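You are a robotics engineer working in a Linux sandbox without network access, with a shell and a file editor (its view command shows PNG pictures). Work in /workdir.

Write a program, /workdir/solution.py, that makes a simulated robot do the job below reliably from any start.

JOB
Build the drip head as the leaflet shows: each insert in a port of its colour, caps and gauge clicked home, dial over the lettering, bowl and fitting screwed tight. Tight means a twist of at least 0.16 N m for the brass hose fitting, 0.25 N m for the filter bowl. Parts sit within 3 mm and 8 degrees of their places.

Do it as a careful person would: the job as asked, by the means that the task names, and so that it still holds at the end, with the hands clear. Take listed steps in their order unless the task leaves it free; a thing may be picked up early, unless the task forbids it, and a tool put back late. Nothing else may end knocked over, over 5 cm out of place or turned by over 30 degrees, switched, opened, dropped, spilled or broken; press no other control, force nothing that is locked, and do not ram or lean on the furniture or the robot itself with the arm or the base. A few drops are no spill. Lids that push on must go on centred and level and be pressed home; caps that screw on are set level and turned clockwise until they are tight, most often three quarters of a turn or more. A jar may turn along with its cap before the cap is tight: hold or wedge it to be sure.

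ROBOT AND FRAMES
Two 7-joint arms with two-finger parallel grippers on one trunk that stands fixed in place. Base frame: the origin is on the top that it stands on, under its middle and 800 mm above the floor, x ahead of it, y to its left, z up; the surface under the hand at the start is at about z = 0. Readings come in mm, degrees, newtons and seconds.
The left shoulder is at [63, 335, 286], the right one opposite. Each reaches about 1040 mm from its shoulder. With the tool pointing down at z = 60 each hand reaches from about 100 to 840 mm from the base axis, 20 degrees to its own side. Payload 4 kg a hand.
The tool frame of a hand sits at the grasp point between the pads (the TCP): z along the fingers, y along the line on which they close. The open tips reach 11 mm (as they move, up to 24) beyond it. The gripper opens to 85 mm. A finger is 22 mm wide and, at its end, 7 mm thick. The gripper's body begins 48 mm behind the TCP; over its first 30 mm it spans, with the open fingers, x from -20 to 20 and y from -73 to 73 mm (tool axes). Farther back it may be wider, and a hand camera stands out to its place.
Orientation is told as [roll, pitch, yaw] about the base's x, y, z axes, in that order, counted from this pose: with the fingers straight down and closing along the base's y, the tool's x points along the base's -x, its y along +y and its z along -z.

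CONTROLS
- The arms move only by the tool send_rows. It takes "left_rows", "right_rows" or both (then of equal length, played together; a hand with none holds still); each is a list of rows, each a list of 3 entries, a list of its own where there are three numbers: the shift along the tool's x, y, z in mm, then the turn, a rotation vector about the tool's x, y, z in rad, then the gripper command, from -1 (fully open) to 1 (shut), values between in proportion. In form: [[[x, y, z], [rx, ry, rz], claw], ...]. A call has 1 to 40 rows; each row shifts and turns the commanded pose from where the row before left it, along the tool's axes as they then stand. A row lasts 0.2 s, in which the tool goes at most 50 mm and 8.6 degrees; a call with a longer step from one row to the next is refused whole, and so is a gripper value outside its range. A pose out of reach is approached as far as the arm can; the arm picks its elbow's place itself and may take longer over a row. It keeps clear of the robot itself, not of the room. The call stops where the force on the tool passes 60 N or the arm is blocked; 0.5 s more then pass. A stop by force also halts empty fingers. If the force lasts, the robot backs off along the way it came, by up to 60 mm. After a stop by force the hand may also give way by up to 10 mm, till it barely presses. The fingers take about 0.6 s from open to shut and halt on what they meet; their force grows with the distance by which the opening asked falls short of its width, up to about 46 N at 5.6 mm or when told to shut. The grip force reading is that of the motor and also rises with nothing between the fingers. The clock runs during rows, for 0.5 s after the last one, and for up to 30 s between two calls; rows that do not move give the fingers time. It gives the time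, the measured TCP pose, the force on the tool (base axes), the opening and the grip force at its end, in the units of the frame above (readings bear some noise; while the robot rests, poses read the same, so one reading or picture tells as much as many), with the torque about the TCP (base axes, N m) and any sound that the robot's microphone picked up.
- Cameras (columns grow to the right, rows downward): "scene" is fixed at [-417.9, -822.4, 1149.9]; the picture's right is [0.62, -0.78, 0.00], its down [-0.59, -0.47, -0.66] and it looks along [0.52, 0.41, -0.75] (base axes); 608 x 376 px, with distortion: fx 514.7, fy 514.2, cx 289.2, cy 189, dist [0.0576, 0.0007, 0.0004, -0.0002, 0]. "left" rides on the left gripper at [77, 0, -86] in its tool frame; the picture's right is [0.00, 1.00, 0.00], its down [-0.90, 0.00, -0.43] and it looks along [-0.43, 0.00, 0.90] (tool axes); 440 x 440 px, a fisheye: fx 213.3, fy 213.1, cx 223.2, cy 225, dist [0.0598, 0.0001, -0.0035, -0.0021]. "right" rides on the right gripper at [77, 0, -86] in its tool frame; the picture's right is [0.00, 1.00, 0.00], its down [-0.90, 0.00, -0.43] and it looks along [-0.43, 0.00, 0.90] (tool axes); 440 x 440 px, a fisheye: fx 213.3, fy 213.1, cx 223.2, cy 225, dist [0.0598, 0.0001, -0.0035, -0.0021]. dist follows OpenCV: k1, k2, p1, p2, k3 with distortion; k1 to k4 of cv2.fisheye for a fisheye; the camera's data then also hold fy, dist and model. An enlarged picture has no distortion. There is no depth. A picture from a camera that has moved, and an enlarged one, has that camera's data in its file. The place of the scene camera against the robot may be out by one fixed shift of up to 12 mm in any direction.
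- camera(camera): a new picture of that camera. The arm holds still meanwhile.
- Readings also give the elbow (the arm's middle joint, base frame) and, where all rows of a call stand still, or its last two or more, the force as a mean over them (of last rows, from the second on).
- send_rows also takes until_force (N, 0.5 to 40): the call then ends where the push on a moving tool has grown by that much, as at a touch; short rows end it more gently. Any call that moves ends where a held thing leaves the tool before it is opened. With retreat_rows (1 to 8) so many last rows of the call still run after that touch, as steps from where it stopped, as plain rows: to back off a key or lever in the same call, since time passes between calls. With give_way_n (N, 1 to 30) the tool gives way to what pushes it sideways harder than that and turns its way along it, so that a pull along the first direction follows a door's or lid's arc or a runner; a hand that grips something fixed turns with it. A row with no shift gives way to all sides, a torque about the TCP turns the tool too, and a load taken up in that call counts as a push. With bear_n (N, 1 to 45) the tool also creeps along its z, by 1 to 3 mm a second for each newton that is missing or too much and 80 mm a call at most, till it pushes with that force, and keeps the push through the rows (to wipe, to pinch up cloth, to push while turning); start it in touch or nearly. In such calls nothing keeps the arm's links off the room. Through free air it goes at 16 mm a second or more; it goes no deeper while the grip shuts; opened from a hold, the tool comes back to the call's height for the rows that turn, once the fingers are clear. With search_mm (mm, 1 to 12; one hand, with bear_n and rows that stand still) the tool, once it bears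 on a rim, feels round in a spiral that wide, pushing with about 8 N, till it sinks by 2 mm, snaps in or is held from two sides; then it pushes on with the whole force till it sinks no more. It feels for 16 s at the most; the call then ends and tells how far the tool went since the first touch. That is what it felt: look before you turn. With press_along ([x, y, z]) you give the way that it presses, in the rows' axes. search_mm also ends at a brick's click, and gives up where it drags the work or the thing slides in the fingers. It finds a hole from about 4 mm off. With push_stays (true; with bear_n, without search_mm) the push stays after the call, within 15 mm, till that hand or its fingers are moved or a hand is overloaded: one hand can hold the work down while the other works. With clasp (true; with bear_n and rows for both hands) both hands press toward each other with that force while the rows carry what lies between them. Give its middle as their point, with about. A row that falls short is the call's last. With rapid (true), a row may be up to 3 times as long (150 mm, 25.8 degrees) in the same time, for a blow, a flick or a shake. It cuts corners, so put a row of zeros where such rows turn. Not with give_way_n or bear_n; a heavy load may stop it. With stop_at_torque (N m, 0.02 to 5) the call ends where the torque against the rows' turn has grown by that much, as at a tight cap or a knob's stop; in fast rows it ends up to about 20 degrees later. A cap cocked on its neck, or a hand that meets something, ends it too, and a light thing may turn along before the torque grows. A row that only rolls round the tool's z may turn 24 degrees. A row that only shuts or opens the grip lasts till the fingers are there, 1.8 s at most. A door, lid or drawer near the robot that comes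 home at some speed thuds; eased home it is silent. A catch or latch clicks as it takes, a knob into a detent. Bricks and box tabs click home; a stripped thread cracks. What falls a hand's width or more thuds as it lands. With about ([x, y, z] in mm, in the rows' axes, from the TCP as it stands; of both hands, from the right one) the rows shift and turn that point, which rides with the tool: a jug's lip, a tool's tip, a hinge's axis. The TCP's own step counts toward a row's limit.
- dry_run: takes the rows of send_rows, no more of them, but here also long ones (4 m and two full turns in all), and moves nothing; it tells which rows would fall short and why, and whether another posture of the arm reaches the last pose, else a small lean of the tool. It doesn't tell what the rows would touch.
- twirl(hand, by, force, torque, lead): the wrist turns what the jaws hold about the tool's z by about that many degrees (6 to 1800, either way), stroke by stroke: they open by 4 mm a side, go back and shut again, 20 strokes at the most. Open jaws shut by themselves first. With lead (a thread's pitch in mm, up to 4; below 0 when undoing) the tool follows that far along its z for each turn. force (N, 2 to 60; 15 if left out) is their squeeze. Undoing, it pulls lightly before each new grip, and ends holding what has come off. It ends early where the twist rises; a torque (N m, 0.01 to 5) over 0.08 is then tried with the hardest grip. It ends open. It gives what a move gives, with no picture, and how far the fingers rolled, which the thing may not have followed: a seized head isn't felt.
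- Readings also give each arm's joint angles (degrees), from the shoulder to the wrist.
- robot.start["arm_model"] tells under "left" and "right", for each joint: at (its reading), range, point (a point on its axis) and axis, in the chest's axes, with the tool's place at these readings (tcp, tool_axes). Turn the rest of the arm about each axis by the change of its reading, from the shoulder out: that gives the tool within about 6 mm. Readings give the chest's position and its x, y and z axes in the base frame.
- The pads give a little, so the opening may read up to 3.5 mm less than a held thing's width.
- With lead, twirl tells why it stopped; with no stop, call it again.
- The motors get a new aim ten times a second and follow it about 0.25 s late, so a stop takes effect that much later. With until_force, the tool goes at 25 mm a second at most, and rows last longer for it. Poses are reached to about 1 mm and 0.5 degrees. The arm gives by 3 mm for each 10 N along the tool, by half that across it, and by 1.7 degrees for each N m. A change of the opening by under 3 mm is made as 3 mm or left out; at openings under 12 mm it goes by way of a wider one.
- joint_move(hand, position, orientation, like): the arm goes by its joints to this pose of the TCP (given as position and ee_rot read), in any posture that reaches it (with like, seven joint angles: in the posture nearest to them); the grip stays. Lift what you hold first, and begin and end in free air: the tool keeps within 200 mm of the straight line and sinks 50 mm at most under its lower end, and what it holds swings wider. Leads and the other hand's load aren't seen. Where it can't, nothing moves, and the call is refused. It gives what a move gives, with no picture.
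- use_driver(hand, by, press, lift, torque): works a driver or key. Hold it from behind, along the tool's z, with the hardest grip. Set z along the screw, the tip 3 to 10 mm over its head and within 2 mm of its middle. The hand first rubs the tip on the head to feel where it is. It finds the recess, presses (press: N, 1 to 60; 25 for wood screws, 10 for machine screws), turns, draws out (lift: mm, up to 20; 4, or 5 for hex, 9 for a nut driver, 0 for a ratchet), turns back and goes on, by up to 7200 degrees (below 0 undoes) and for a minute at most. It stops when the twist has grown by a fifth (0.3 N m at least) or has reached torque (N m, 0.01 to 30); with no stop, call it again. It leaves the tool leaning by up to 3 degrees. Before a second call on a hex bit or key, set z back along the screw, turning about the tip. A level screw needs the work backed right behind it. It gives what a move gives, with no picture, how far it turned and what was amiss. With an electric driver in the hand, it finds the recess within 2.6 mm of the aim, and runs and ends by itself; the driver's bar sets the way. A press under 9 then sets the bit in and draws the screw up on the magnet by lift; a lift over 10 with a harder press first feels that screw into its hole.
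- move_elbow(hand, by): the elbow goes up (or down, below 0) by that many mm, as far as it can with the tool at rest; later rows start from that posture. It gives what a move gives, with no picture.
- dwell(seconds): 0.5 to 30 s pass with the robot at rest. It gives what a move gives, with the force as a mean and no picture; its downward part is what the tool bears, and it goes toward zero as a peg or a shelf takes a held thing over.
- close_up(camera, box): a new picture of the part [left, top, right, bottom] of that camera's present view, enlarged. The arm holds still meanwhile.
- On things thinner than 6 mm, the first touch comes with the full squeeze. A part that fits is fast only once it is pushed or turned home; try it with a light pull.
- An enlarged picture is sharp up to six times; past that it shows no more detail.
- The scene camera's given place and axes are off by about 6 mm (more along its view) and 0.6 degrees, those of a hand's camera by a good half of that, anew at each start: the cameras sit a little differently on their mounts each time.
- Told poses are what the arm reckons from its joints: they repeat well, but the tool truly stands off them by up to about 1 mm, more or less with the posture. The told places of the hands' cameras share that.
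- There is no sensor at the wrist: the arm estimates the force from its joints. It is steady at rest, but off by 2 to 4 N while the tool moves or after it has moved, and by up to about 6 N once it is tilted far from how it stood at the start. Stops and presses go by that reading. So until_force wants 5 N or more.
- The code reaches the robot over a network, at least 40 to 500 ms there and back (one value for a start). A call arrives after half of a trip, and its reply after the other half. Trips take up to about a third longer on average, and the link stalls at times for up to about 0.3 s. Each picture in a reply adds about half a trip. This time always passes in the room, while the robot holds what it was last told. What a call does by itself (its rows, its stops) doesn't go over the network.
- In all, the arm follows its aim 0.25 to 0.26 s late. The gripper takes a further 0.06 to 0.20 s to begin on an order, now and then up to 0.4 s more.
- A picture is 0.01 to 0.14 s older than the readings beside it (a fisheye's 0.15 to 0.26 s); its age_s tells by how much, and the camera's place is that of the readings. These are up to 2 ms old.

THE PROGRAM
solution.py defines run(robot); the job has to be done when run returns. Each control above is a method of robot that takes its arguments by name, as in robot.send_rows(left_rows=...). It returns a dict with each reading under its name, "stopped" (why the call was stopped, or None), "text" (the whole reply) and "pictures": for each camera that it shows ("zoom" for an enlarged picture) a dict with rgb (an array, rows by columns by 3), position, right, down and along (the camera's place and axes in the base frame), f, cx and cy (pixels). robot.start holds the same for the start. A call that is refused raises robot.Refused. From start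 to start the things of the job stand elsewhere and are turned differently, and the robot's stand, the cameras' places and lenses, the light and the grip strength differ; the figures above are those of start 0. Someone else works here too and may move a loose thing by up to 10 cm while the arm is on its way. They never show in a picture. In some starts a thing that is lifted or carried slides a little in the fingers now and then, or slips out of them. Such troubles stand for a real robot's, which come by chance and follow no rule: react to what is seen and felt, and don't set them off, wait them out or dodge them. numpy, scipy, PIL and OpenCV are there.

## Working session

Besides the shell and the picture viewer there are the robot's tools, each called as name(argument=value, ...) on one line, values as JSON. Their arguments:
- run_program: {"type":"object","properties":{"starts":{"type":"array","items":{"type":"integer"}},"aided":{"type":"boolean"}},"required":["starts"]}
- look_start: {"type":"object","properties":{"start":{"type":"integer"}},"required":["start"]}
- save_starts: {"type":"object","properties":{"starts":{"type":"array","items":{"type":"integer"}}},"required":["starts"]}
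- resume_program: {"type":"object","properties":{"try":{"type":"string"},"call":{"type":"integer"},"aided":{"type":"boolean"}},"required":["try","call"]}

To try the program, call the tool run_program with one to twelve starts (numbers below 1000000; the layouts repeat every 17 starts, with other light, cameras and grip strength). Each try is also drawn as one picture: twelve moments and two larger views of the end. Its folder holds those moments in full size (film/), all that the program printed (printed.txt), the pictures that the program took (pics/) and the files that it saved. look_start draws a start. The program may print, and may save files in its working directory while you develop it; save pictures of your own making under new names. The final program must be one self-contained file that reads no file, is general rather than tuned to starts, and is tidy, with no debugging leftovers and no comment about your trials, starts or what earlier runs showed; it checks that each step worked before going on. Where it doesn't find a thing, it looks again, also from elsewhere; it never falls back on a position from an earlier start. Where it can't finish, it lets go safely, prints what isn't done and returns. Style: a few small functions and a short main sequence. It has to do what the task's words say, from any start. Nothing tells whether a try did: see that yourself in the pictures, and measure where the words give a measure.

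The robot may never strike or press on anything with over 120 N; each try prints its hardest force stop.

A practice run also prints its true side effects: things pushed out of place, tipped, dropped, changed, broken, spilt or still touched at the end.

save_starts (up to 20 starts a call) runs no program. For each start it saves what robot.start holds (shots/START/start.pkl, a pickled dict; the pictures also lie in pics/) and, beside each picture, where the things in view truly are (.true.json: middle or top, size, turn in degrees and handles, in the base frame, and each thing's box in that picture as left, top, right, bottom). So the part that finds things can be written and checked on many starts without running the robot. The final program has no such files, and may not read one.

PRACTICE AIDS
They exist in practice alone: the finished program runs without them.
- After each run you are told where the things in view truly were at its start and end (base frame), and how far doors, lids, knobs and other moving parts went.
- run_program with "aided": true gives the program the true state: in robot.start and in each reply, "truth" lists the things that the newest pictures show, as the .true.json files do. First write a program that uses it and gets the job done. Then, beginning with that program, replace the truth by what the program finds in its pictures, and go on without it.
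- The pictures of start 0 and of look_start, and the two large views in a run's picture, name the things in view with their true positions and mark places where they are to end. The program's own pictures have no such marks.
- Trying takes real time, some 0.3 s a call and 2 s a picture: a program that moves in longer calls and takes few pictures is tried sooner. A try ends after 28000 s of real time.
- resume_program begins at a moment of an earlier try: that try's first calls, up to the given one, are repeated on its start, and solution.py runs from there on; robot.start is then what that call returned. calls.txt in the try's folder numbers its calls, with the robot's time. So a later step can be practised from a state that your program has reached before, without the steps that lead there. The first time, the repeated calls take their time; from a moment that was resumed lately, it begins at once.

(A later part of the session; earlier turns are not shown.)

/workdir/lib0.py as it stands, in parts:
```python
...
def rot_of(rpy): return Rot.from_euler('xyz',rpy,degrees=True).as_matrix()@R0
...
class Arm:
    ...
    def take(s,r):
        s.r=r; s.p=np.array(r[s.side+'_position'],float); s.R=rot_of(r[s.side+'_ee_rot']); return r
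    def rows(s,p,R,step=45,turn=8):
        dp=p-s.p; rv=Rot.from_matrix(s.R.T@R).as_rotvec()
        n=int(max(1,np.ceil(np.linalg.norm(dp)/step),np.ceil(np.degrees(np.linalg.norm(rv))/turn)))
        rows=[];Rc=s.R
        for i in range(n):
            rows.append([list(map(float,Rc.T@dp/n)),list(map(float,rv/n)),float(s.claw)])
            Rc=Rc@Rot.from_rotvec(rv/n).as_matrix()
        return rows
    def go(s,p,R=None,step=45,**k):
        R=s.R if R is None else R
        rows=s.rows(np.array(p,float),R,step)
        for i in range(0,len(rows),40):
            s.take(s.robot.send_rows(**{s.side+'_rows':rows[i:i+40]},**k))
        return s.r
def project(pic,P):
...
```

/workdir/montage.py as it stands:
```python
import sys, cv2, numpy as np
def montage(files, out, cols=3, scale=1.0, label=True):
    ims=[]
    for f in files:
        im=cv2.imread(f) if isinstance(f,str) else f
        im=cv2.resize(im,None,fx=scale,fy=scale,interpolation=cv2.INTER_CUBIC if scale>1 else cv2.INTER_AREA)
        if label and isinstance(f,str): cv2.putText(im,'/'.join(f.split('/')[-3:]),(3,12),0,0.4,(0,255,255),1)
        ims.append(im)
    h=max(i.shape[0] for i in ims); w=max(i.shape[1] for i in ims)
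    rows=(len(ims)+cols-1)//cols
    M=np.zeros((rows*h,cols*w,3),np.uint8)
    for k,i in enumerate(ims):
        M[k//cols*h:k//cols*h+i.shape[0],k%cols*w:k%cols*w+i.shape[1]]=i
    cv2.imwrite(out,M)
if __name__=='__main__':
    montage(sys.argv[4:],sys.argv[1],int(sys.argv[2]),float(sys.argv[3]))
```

View /workdir/v/a.png

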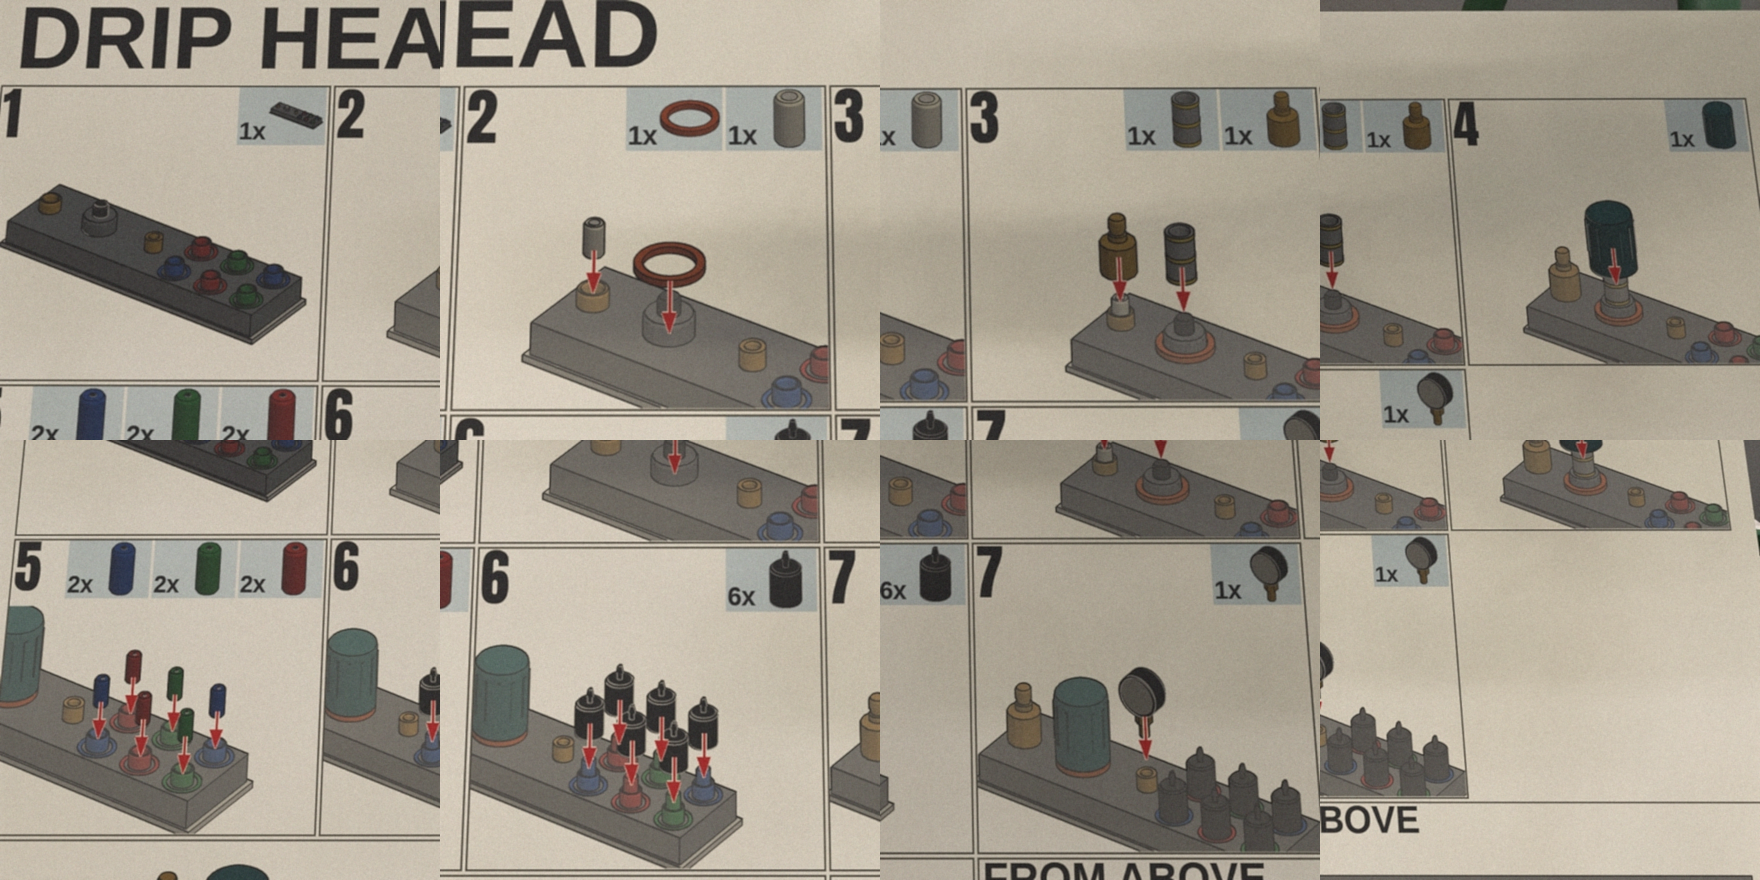

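View /workdir/v/b.png

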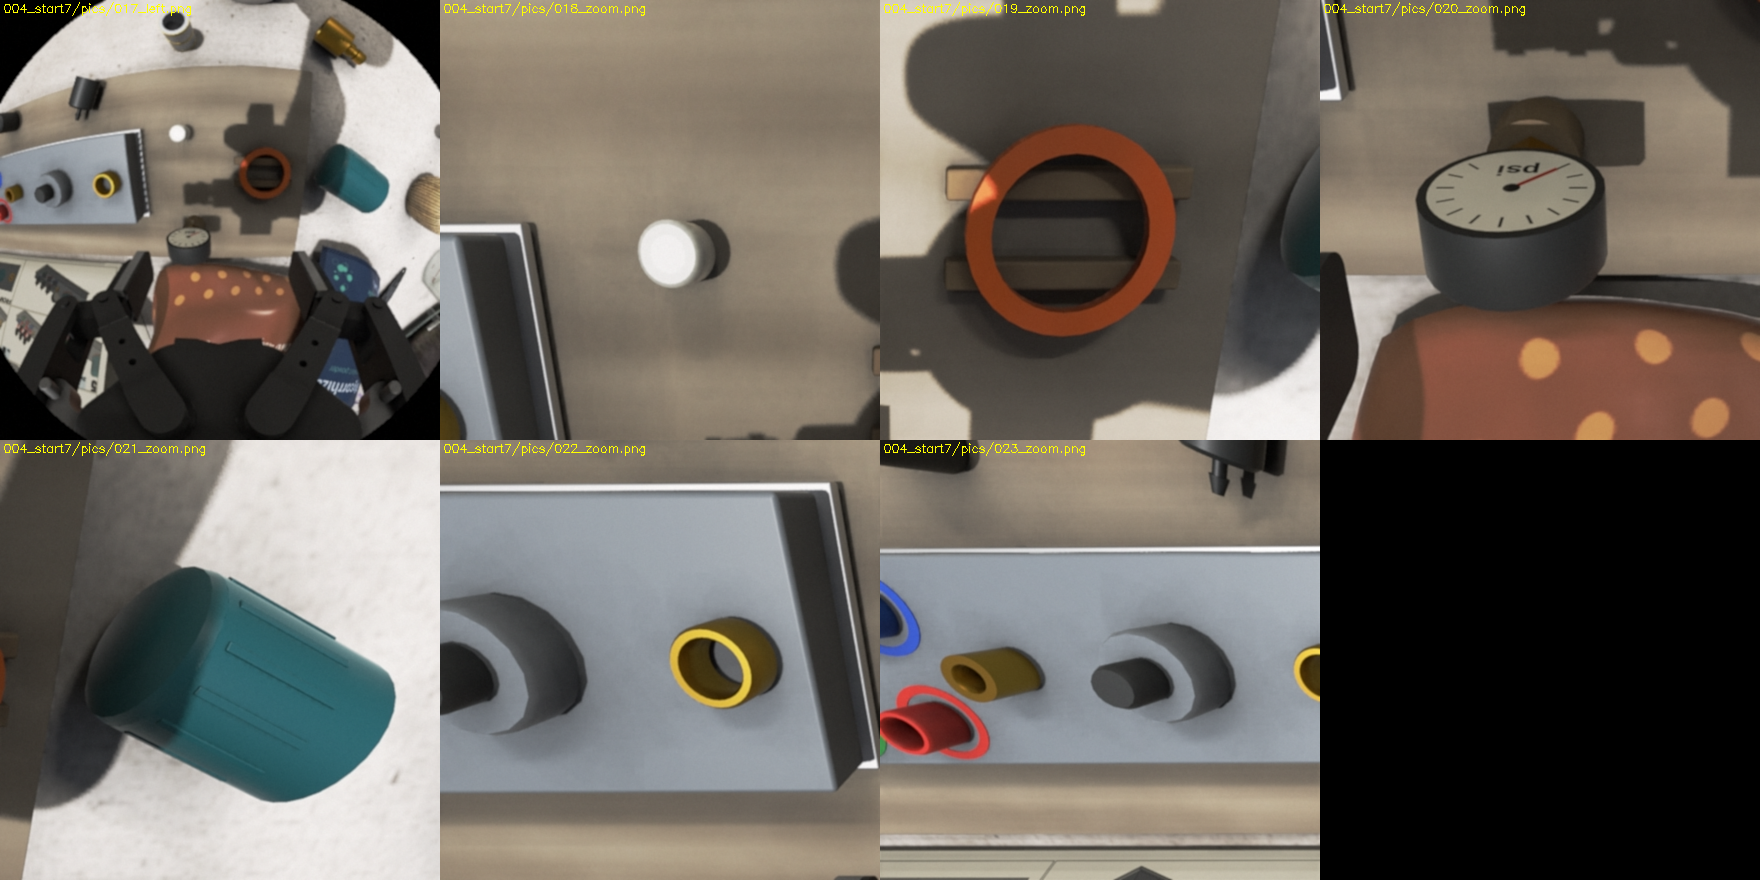

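```bash
cd /workdir; cat lib0.py > solution.py; cat >> solution.py <<'E'
def run(robot):
    L=Arm(robot,'left'); Rr=Arm(robot,'right')
    r=Rr.go([400,-219,330])
    r=L.go([330,300,330])
    def show(r,s='right'): print(r[s+'_position'],r[s+'_ee_rot'],r[s+'_force'],r[s+'_opening'],r['clock'],r['stopped'])
    show(r)
    for k in range(3): show(robot.send_rows(right_rows=[[[0,0,0],[0,0,0],-1]]))
    print('small steps y')
    for k in range(8): show(robot.send_rows(right_rows=[[[0,0.3,0],[0,0,0],-1]]))
    for k in range(8): show(robot.send_rows(right_rows=[[[0,-0.3,0],[0,0,0],-1]]))
    print('small steps x')
    for k in range(5): show(robot.send_rows(right_rows=[[[0.4,0,0],[0,0,0],-1]]))
    print('back and forth')
    for k in range(6): show(robot.send_rows(right_rows=[[[0,0,40*(-1)**k],[0,0,0],-1]]))
    for k in range(6): show(robot.send_rows(right_rows=[[[0,0,5*(-1)**k],[0,0,0],-1]]*8))
    r=robot.dry_run(right_rows=[[[0,0,100],[0,0,0],-1],[[300,0,0],[0,0,0],-1],[[0,0,0],[0,0,3],-1]]); print(r)
    r=robot.dry_run(right_rows=[[[0,0,100],[0,0,0],-1]]); print(r)
    r=robot.dry_run(right_rows=[[[0,0,0],[0,0,-3],-1]]); print(r)
    Rr.take(robot.dwell(seconds=0.5))
    # photograph the right hand with the left camera
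    Rr.go([330,-200,330],rot_of([0,0,0]))
    L.go([330,150,400],rot_of([0,0,0]))
    L.go([330,150,400],rot_of([0,-60,-90]))
    show(L.r,'left')
    pic=robot.camera(camera='left')['pictures']['left']
    robot.close_up(camera='left',box=[140,120,300,280])
    Rr.go([330,-200,330],rot_of([0,0,90]))
    for c in (-1,0,0.34,0.67,1):
        Rr.claw=c; r=Rr.go(Rr.p); show(r)
        robot.close_up(camera='left',box=[160,150,280,270])
    Rr.go([330,-200,330],rot_of([0,0,-90]))
    robot.close_up(camera='left',box=[140,120,300,280])
    show(Rr.r)
E
```

```text
(no output)
```

run_program(starts=[7], aided=true)

```text
start 7: the program ran to its end; ended at 65 s after 60 calls; force stops 0; side effects: none; picture: runs/005_start7/film.png
truly, at the start (base frame, mm): red flow insert middle [358.0, -353.0, 14.0], turned -83.0 degrees; green flow insert middle [373.0, -207.0, 27.0], turned -169.0 degrees; blue flow insert middle [178.0, -344.0, 14.0], turned -147.0 degrees; blue flow insert middle [359.0, -326.0, 14.0], turned -95.0 degrees; red flow insert middle [217.0, -207.0, 27.0], turned -48.0 degrees; green flow insert middle [364.0, -170.0, 27.0], turned 37.0 degrees; inlet strainer middle [256.0, 259.0, 27.0], turned 33.0 degrees; orange seal middle [298.0, 345.0, 24.0], turned -90.0 degrees; filter screen middle [151.0, 259.0, 25.0], turned -36.0 degrees; barbed cap middle [205.0, 15.0, 37.0], turned -90.0 degrees; barbed cap middle [207.0, 151.0, 27.0], turned -24.0 degrees; barbed cap middle [308.0, -217.0, 27.0], turned -12.0 degrees; barbed cap middle [248.0, -261.0, 27.0], turned 11.0 degrees; barbed cap middle [130.0, -254.0, 14.0], turned -163.0 degrees; barbed cap middle [387.0, -251.0, 27.0], turned -23.0 degrees; brass hose fitting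 middle [147.0, 430.0, 17.0], turned 150.0 degrees
truly, at the end (base frame, mm): red flow insert middle [358.0, -353.0, 14.0], turned -83.0 degrees; green flow insert middle [373.0, -207.0, 27.0], turned -169.0 degrees; blue flow insert middle [178.0, -344.0, 14.0], turned -147.0 degrees; blue flow insert middle [359.0, -326.0, 14.0], turned -95.0 degrees; red flow insert middle [217.0, -207.0, 27.0], turned -48.0 degrees; green flow insert middle [364.0, -170.0, 27.0], turned 37.0 degrees; inlet strainer middle [256.0, 259.0, 27.0], turned 33.0 degrees; orange seal middle [298.0, 345.0, 24.0], turned -90.0 degrees; filter screen middle [151.0, 259.0, 25.0], turned -36.0 degrees; barbed cap middle [205.0, 15.0, 37.0], turned -90.0 degrees; barbed cap middle [207.0, 151.0, 27.0], turned -24.0 degrees; barbed cap middle [308.0, -217.0, 27.0], turned -12.0 degrees; barbed cap middle [248.0, -261.0, 27.0], turned 11.0 degrees; barbed cap middle [130.0, -254.0, 14.0], turned -163.0 degrees; barbed cap middle [387.0, -251.0, 27.0], turned -23.0 degrees; brass hose fitting middle [147.0, 430.0, 17.0], turned 150.0 degrees
, {'name': 'blue flow insert', 'centre': [178.0, -344.0, 14.0], 'size': [14.0, 14.0, 28.0], 'yaw': -147.0, 'tilt': 0, 'foot_top_z': [0.0, 28.0]}, {'name': 'blue flow insert', 'centre': [359.0, -326.0, 14.0], 'size': [14.0, 14.0, 28.0], 'yaw': -95.0, 'tilt': 0, 'foot_top_z': [0.0, 28.0]}, {'name': 'red flow insert', 'centre': [217.0, -207.0, 27.0], 'size': [14.0, 14.0, 28.0], 'yaw': -48.0, 'tilt': 0, 'foot_top_z': [13.0, 41.0]}, {'name': 'green flow insert', 'centre': [364.0, -170.0, 27.0], 'size': [14.0, 14.0, 28.0], 'yaw': 37.0, 'tilt': 0, 'foot_top_z': [13.0, 41.0]}, {'name': 'inlet strainer', 'centre': [256.0, 259.0, 27.0], 'size': [16.0, 16.0, 28.0],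 'yaw': 33.0, 'tilt': 0, 'foot_top_z': [13.0, 41.0]}, {'name': 'orange seal', 'centre': [298.0, 345.0, 24.0], 'size': [54.0, 54.0, 6.0], 'yaw': -90.0, 'tilt': 0, 'foot_top_z': [21.0, 27.0]}, {'name': 'filter screen', 'centre': [151.0, 259.0, 25.0], 'size': [27.0, 27.0, 50.0], 'yaw': -36.0, 'tilt': 0, 'foot_top_z': [0.0, 50.0]}, {'name': 'barbed cap', 'centre': [205.0, 15.0, 37.0], 'size': [28.0, 28.0, 47.0], 'yaw': -90.0, 'tilt': 0, 'foot_top_z': [13.0, 60.0]}, {'name': 'barbed cap', 'centre': [207.0, 151.0, 27.0], 'size': [28.0, 28.0, 47.0], 'yaw': -24.0, 'tilt': 90, 'foot_top_z': [13.0, 41.0]}, {'name': 'barbed cap', 'centre': [308.0, -217.0, 27.0], 'size': [28.0, 28.0, 47.0], 'yaw': -12.0, 'tilt': 90, 'foot_top_z': [13.0, 41.0]}, {'name': 'barbed cap', 'centre': [248.0, -261.0, 27.0], 'size': [28.0, 28.0, 47.0], 'yaw': 11.0, 'tilt': 90, 'foot_top_z': [13.0, 41.0]}, {'name': 'barbed cap', 'centre': [130.0, -254.0, 14.0], 'size': [28.0, 28.0, 47.0], 'yaw': -163.0, 'tilt': 90, 'foot_top_z': [0.0, 28.0]}, {'name': 'barbed cap', 'centre': [387.0, -251.0, 27.0], 'size': [28.0, 28.0, 47.0], 'yaw': -23.0, 'tilt': 90, 'foot_top_z': [13.0, 41.0]}, {'name': 'brass hose fitting', 'centre': [147.0, 430.0, 17.0], 'size': [34.0, 34.0, 58.0], 'yaw': 150.0, 'tilt': 90, 'foot_top_z': [-4.0, 38.0]}], 'pictures': {}}
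[330.2, 150.2, 399.2] [-0.1, -60.2, -89.8] [0.1, 1.8, 3.9] 85.3 52.3 None
[330.3, -201.0, 329.6] [0.2, -0.3, 90.0] [-0.7, -0.5, 1.4] 85.3 56.8 None
[330.3, -201.0, 329.6] [0.2, -0.3, 90.0] [-0.7, -0.4, 1.4] 42.5 58.8 None
[330.3, -201.0, 329.5] [0.2, -0.3, 90.0] [-0.6, -0.4, 1.4] 28.4 60.4 None
[330.3, -201.0, 329.5] [0.2, -0.3, 90.0] [-0.6, -0.4, 1.3] 14.4 61.9 None
[330.4, -201.0, 329.4] [0.2, -0.3, 90.0] [-0.7, -0.5, 1.3] 0.0 63.2 None
[329.7, -200.5, 329.6] [0.2, -0.4, 99.4] [-0.7, -0.6, 1.5] 0.0 64.6 None
```

```bash
cd /workdir; cut -c1-700 runs/005_start7/printed.txt | head -42;  python3 montage.py v/a.png 4 1 runs/005_start7/pics/0[1-9]*.png
```

```text
[399.9, -218.8, 329.7] [0.1, -0.1, -0.1] [-0.1, -1.2, 0.4] 85.3 3.7 None
[399.9, -218.7, 329.7] [0.1, -0.1, -0.1] [-0.2, -1.1, 0.5] 85.3 4.6 None
[399.9, -218.7, 329.7] [0.1, -0.1, -0.1] [-0.2, -1.3, 0.5] 85.3 5.5 None
[399.9, -218.8, 329.7] [0.1, -0.1, -0.1] [0.0, -1.2, 0.5] 85.3 6.3 None
small steps y
[399.9, -218.8, 329.7] [0.1, -0.1, -0.1] [0.0, -1.2, 0.4] 85.3 7.2 None
[399.9, -218.7, 329.7] [0.1, -0.1, -0.1] [-0.1, -1.3, 0.4] 85.3 8.1 None
[399.5, -217.8, 330.5] [0.0, -0.1, -0.1] [0.2, -0.7, 0.1] 85.3 9.0 None
[399.6, -217.9, 330.5] [0.0, -0.1, -0.1] [0.3, -0.7, 0.2] 85.3 9.8 None
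[400.1, -217.4, 330.4] [0.0, -0.1, -0.1] [-0.4, -0.7, 0.1] 85.3 10.7 None
[400.2, -217.5, 330.4] [0.1, -0.1, -0.1] [-0.5, -0.7, 0.1] 85.3 11.6 None
[399.9, -216.5, 330.4] [0.1, -0.1, -0.1] [-0.4, -0.6, 0.3] 85.3 12.5 None
[399.9, -216.6, 330.4] [0.0, -0.1, -0.1] [-0.5, -0.4, 0.3] 85.3 13.4 None
[399.9, -216.6, 330.4] [0.1, -0.1, -0.1] [-0.6, -0.4, 0.2] 85.3 14.2 None
[400.2, -217.4, 330.4] [0.0, -0.1, -0.1] [-0.5, 0.3, 0.3] 85.3 15.1 None
[400.2, -217.4, 330.4] [0.1, -0.1, -0.1] [-0.4, 0.3, 0.4] 85.3 16.0 None
[400.2, -217.4, 330.4] [0.0, -0.1, -0.1] [-0.5, 0.2, 0.5] 85.3 16.9 None
[400.2, -217.4, 330.4] [0.0, -0.1, -0.1] [-0.6, 0.3, 0.3] 85.3 17.7 None
[400.0, -218.1, 330.4] [0.0, -0.1, -0.1] [0.0, -0.1, 0.4] 85.3 18.6 None
[400.1, -218.1, 330.3] [0.1, -0.1, -0.1] [-0.1, -0.1, 0.5] 85.3 19.5 None
[400.1, -218.1, 330.3] [0.1, -0.1, -0.1] [0.0, -0.1, 0.5] 85.3 20.4 None
small steps x
[399.5, -218.8, 330.4] [0.1, -0.1, -0.1] [-0.2, -0.7, 0.7] 85.3 21.2 None
[399.4, -218.7, 330.4] [0.0, -0.1, -0.1] [-0.3, -0.5, 0.8] 85.3 22.1 None
[399.4, -218.7, 330.4] [0.0, -0.1, -0.1] [-0.3, -0.5, 0.7] 85.3 23.0 None
[398.5, -219.2, 330.2] [0.1, -0.1, -0.1] [0.2, -0.4, 0.7] 85.3 23.9 None
[398.5, -219.2, 330.3] [0.0, -0.1, -0.1] [0.2, -0.5, 0.8] 85.3 24.8 None
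back and forth
[397.8, -218.7, 290.1] [0.0, 0.0, -0.1] [-0.2, -0.2, 1.5] 85.3 25.6 None
[398.1, -218.1, 331.0] [0.1, -0.2, 0.0] [0.0, 0.3, -0.9] 85.3 26.5 None
[397.9, -218.9, 290.4] [0.0, 0.0, -0.1] [-0.6, -1.7, 1.8] 85.3 27.4 None
[398.1, -218.7, 330.5] [0.1, -0.2, -0.1] [-0.5, -1.0, -0.5] 85.3 28.2 None
[397.6, -218.1, 289.5] [0.0, 0.0, -0.1] [1.1, -1.0, 2.2] 85.3 29.1 None
[398.2, -219.3, 330.3] [0.1, -0.2, -0.1] [0.0, -0.8, -1.2] 85.3 30.0 None
[398.0, -219.1, 289.5] [0.0, 0.0, -0.1] [-0.2, -1.1, 2.0] 85.3 32.3 None
[397.8, -219.2, 330.0] [0.1, -0.1, -0.1] [-0.3, -1.1, -0.1] 85.3 34.5 None
[397.8, -219.2, 289.4] [0.1, 0.0, -0.1] [-1.0, -1.6, 0.4] 85.3 36.8 None
[398.1, -219.0, 330.7] [0.1, -0.1, -0.1] [0.9, -1.2, -1.9] 85.3 39.1 None
[397.5, -219.1, 289.5] [0.1, 0.0, -0.1] [-0.6, -0.9, 1.4] 85.3 41.4 None
[398.2, -218.7, 330.7] [0.1, -0.1, -0.1] [-0.4, -2.0, -0.4] 85.3 43.7 None
{'stopped': None, 'text': "right hand would fall short: row 2, 3 (row 2: the arm would meet the robot's body; short by 10.0 mm and 0.0 degrees; no clear posture reaches the last pose from here; it does with the tool turned by [-12.0, 9.0, 0.0] degrees about the base axes)", 'right hand would fall short': "row 2, 3 (row 2: the arm would meet the robot's body; short by 10.0 mm and 0.0 degrees; no clear posture reaches the last pose from here; it does with the tool turned by [-12.0, 9.0, 0.0] degrees about the base axes)", 'truth': [{'name': 'red flow insert', 'centre': [358.0, -353.0, 14.0], 'size': [14.0, 14.0, 28.0], 'yaw': -83.0, 'tilt': 0, 'foot_top_z': [0.0, 28.0]}, {'name': 'green flow i
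{'stopped': None, 'text': 'every row is in reach', 'every row is in reach': '', 'truth': [{'name': 'red flow insert', 'centre': [358.0, -353.0, 14.0], 'size': [14.0, 14.0, 28.0], 'yaw': -83.0, 'tilt': 0, 'foot_top_z': [0.0, 28.0]}, {'name': 'green flow insert', 'centre': [373.0, -207.0, 27.0], 'size': [14.0, 14.0, 28.0], 'yaw': -169.0, 'tilt': 0, 'foot_top_z': [13.0, 41.0]}, {'name': 'blue flow insert', 'centre': [178.0, -344.0, 14.0], 'size': [14.0, 14.0, 28.0], 'yaw': -147.0, 'tilt': 0, 'foot_top_z': [0.0, 28.0]}, {'name': 'blue flow insert', 'centre': [359.0, -326.0, 14.0], 'size': [14.0, 14.0, 28.0], 'yaw': -95.0, 'tilt': 0, 'foot_top_z': [0.0, 28.0]}, {'name': 'red flow insert', 'centre
```

View /workdir/v/a.png

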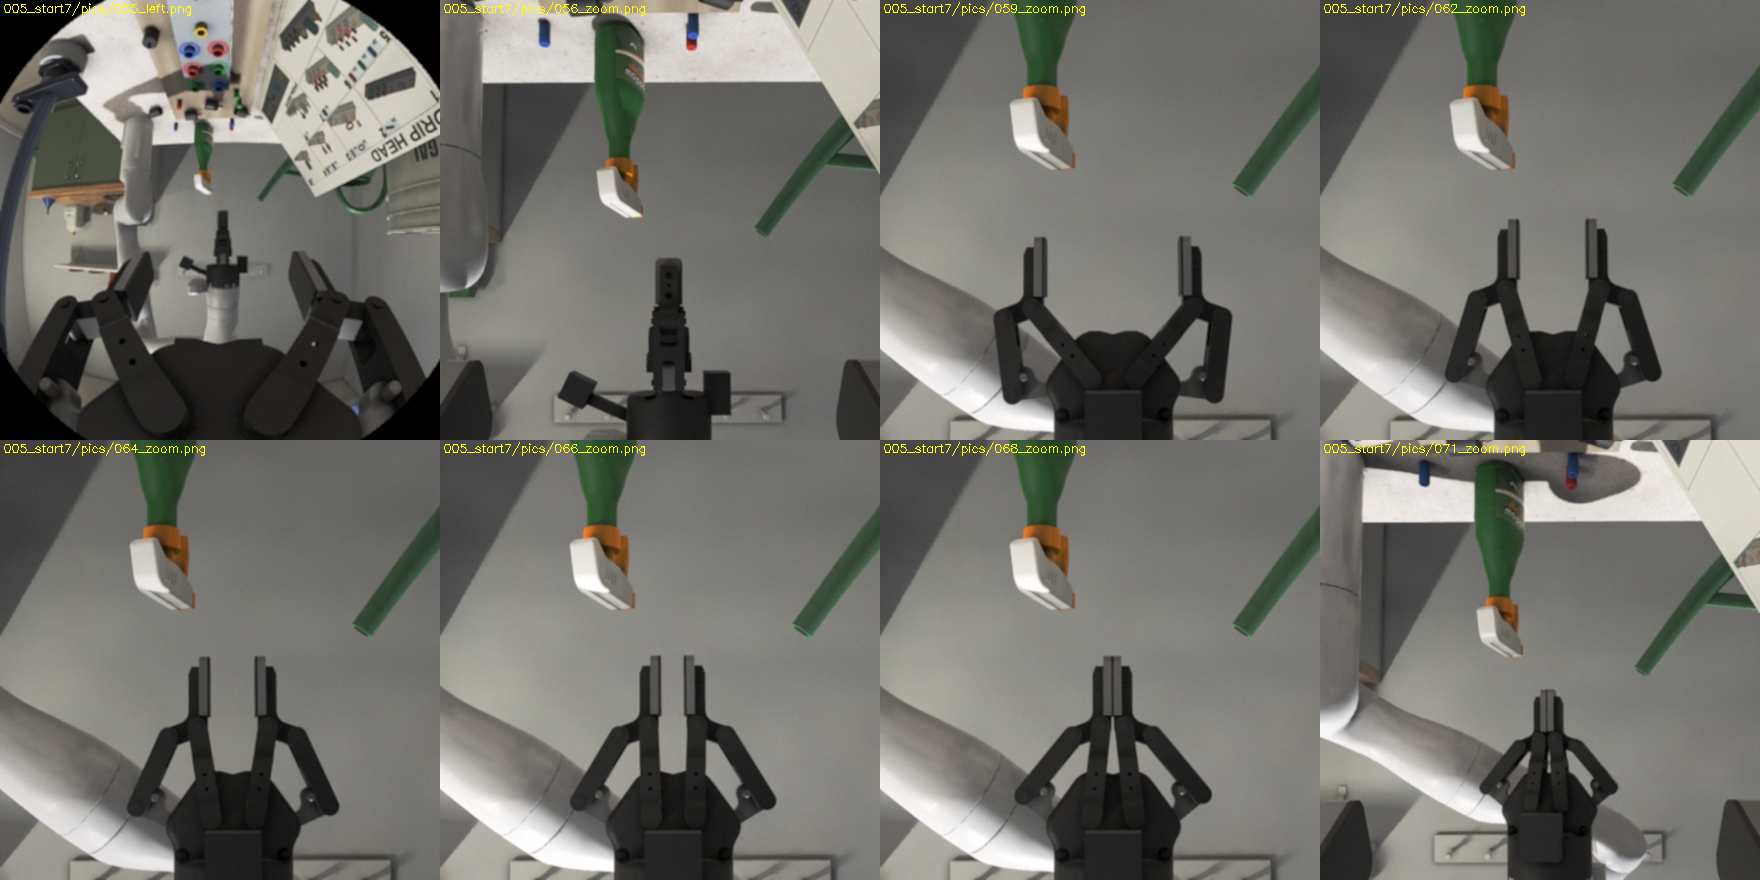

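```bash
cd /workdir; cat > tools.py <<'E'
import json, cv2, numpy as np
from lib0 import *
def load(f):
    f=f.replace('.png','')
    d=json.load(open(f+'.json'))
    for k in ('position','right','down','along','dist'):
        if k in d: d[k]=np.array(d[k],float)
    d['rgb']=cv2.imread(f+'.png')[:,:,::-1].copy()
    return d
def rectify(pic,o,ex,ey,xr,yr,s=3,grid=10):
    xs=np.arange(xr[0],xr[1],1/s); ys=np.arange(yr[0],yr[1],1/s)
    P=np.array(o,float)+xs[None,:,None]*np.array(ex,float)+ys[:,None,None]*np.array(ey,float)
    uv=project(pic,P).astype(np.float32)
    im=cv2.remap(pic['rgb'][:,:,::-1].copy(),uv[...,0],uv[...,1],cv2.INTER_CUBIC)
    if grid:
        ov=im.copy()
        for x in range(int(np.ceil(xr[0]/grid))*grid,int(xr[1]),grid):
            u=int(round((x-xr[0])*s)); cv2.line(ov,(u,0),(u,im.shape[0]),(0,255,255),1)
            if x%(2*grid)==0: cv2.putText(im,str(x),(u-10,10),0,0.35,(0,255,255),1);cv2.putText(ov,str(x),(u-10,10),0,0.35,(0,255,255),1)
        for y in range(int(np.ceil(yr[0]/grid))*grid,int(yr[1]),grid):
            v=int(round((y-yr[0])*s)); cv2.line(ov,(0,v),(im.shape[1],v),(0,255,255),1)
            if y%(2*grid)==0: cv2.putText(im,str(y),(0,v+4),0,0.35,(0,255,255),1);cv2.putText(ov,str(y),(0,v+4),0,0.35,(0,255,255),1)
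        im=cv2.addWeighted(im,0.8,ov,0.2,0)
    return im
E
python3 - <<'E'
from tools import *
from montage import montage
b='runs/005_start7/pics/'
ims=[]
g=lambda im:(255*(im/255.)**0.6).astype(np.uint8)
for f in ('055_left','056_zoom','059_zoom','064_zoom','068_zoom'):
    p=load(b+f)
    yr=(-30,230) if f=='055_left' else (-30,130)
    ims.append(g(rectify(p,[330.3,-201,329.6],[1,0,0],[0,0,1],(-105,85),yr,3)))
montage(ims,'v/a.png',3,1)
E
```

```text
(no output)
```

View /workdir/v/a.png

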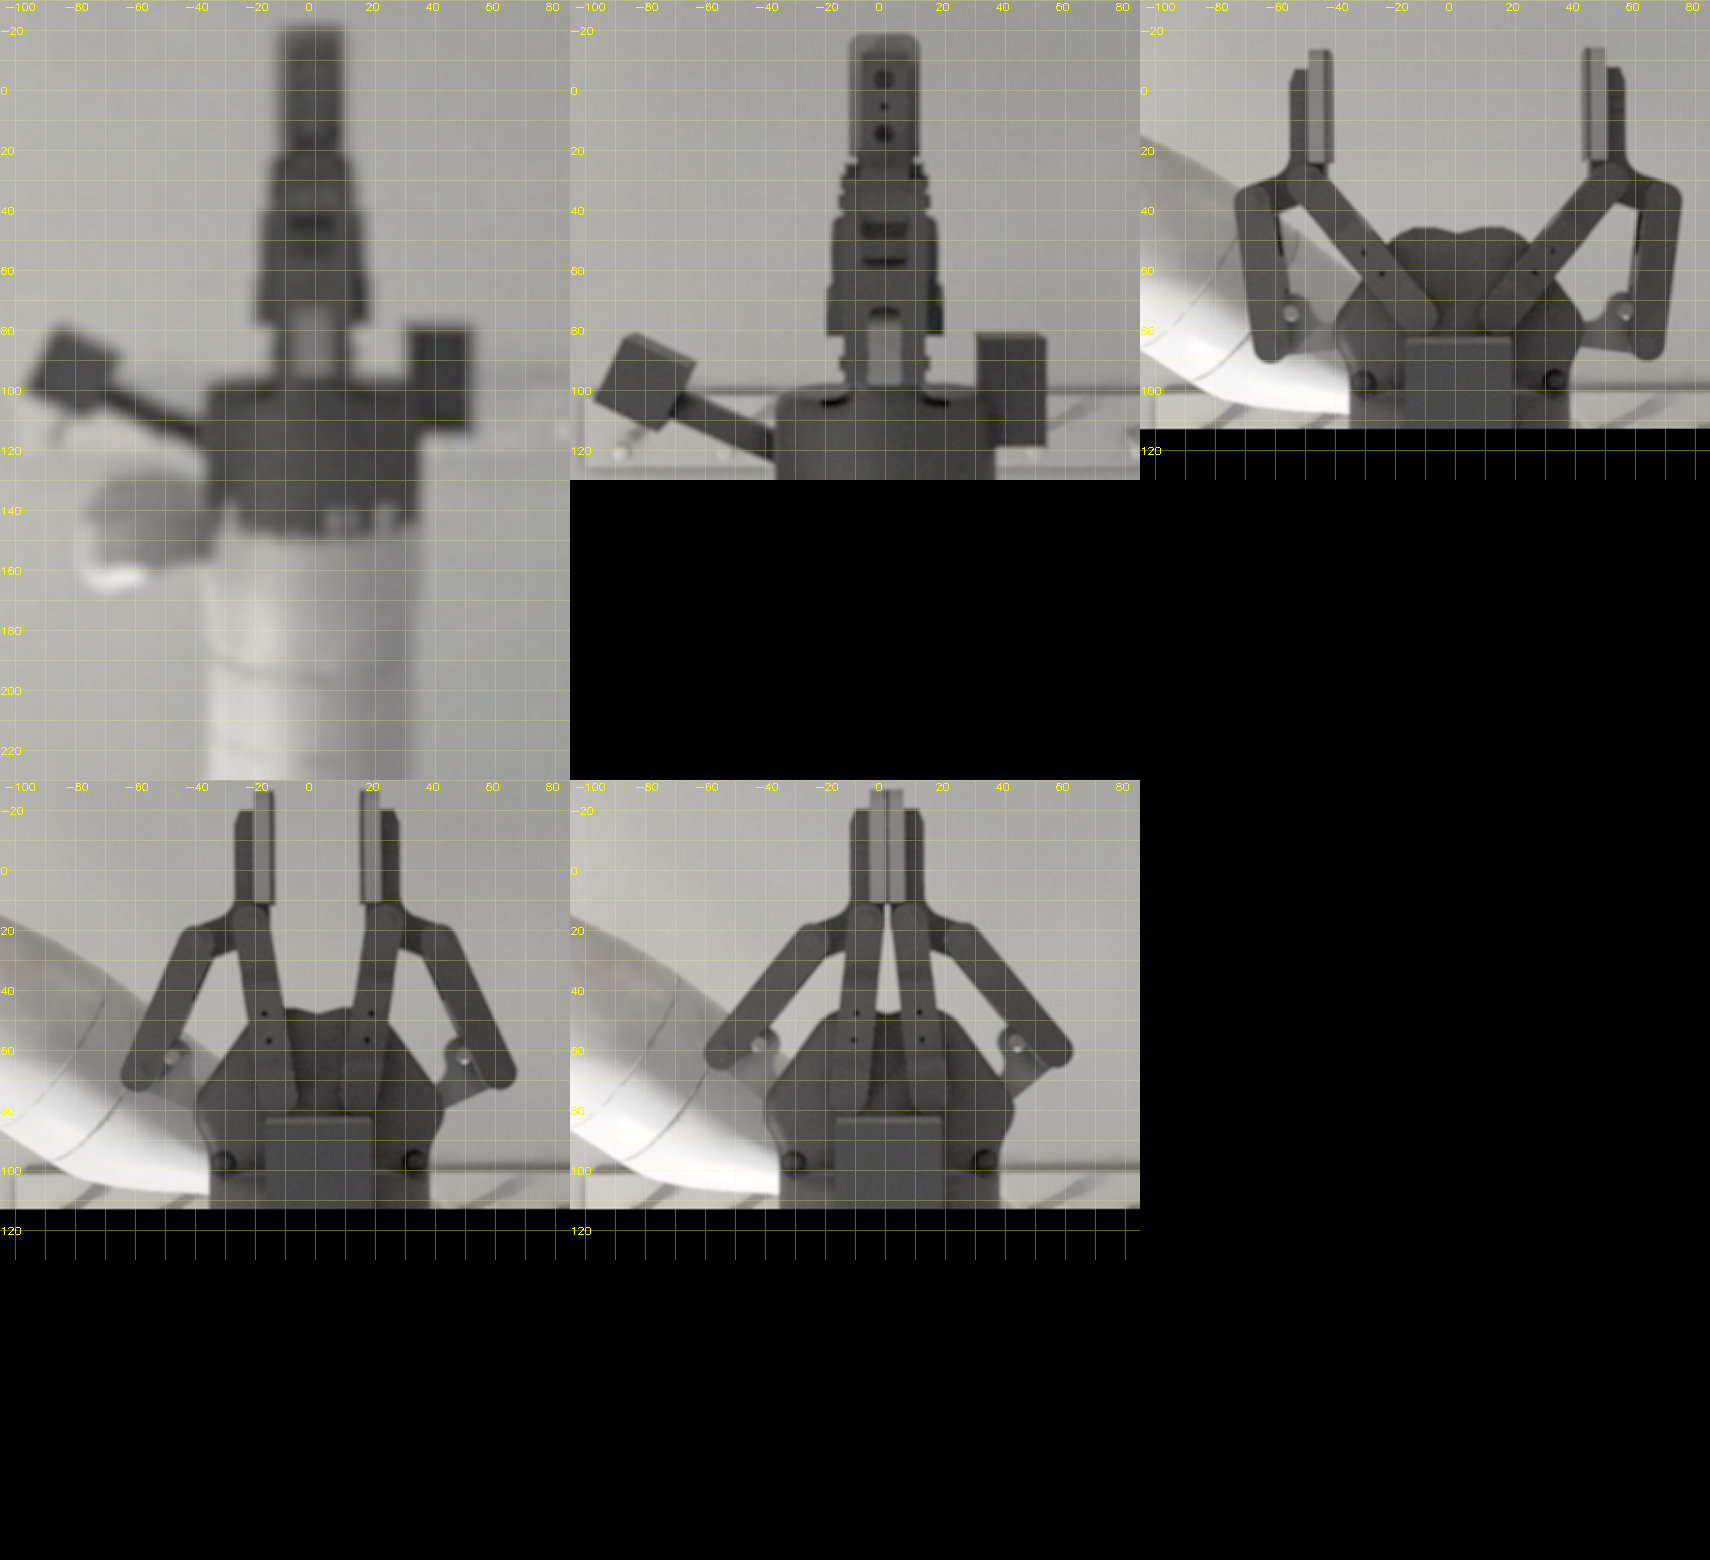

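```bash
cd /workdir; cat lib0.py > solution.py; cat >> solution.py <<'E'
def both(robot,L,R,pl,Rl,pr,Rr):
    a=L.rows(np.array(pl,float),Rl); b=R.rows(np.array(pr,float),Rr)
    z=[[0,0,0],[0,0,0],-1]
    n=max(len(a),len(b)); a+=[z]*(n-len(a)); b+=[z]*(n-len(b))
    r=robot.send_rows(left_rows=a,right_rows=b); L.take(r); R.take(r)
    if r['stopped']: print('STOP',r['stopped'])
def run(robot):
    L=Arm(robot,'left'); R=Arm(robot,'right')
    ys=[t['centre'][1] for t in robot.start['truth'] if 'seal' in t['name']]
    sy=ys[0] if ys else 145
    I=rot_of([0,0,0])
    both(robot,L,R,[min(L.p[0],400),L.p[1],max(L.p[2],340)],I,[min(R.p[0],400),R.p[1],max(R.p[2],340)],I)
    both(robot,L,R,[347,200,330],I,[347,-620,330],I)
    both(robot,L,R,[347,600,330],I,[347,-620,330],I)
    def shot(a):
        robot.camera(camera=a.side)
        r=robot.close_up(camera=a.side,box=[105,45,335,255]); print(r['text'][:60],r['pictures']['zoom']['rgb'].shape)
    for y in range(int(sy)-700,int(sy)+150,200):
        if y<0:
            R.go([347,y,320]); shot(R)
        else:
            if R.p[1]>-400: R.go([347,-600,330])
            L.go([347,y,320]); shot(L)
E
```

```text
(no output)
```

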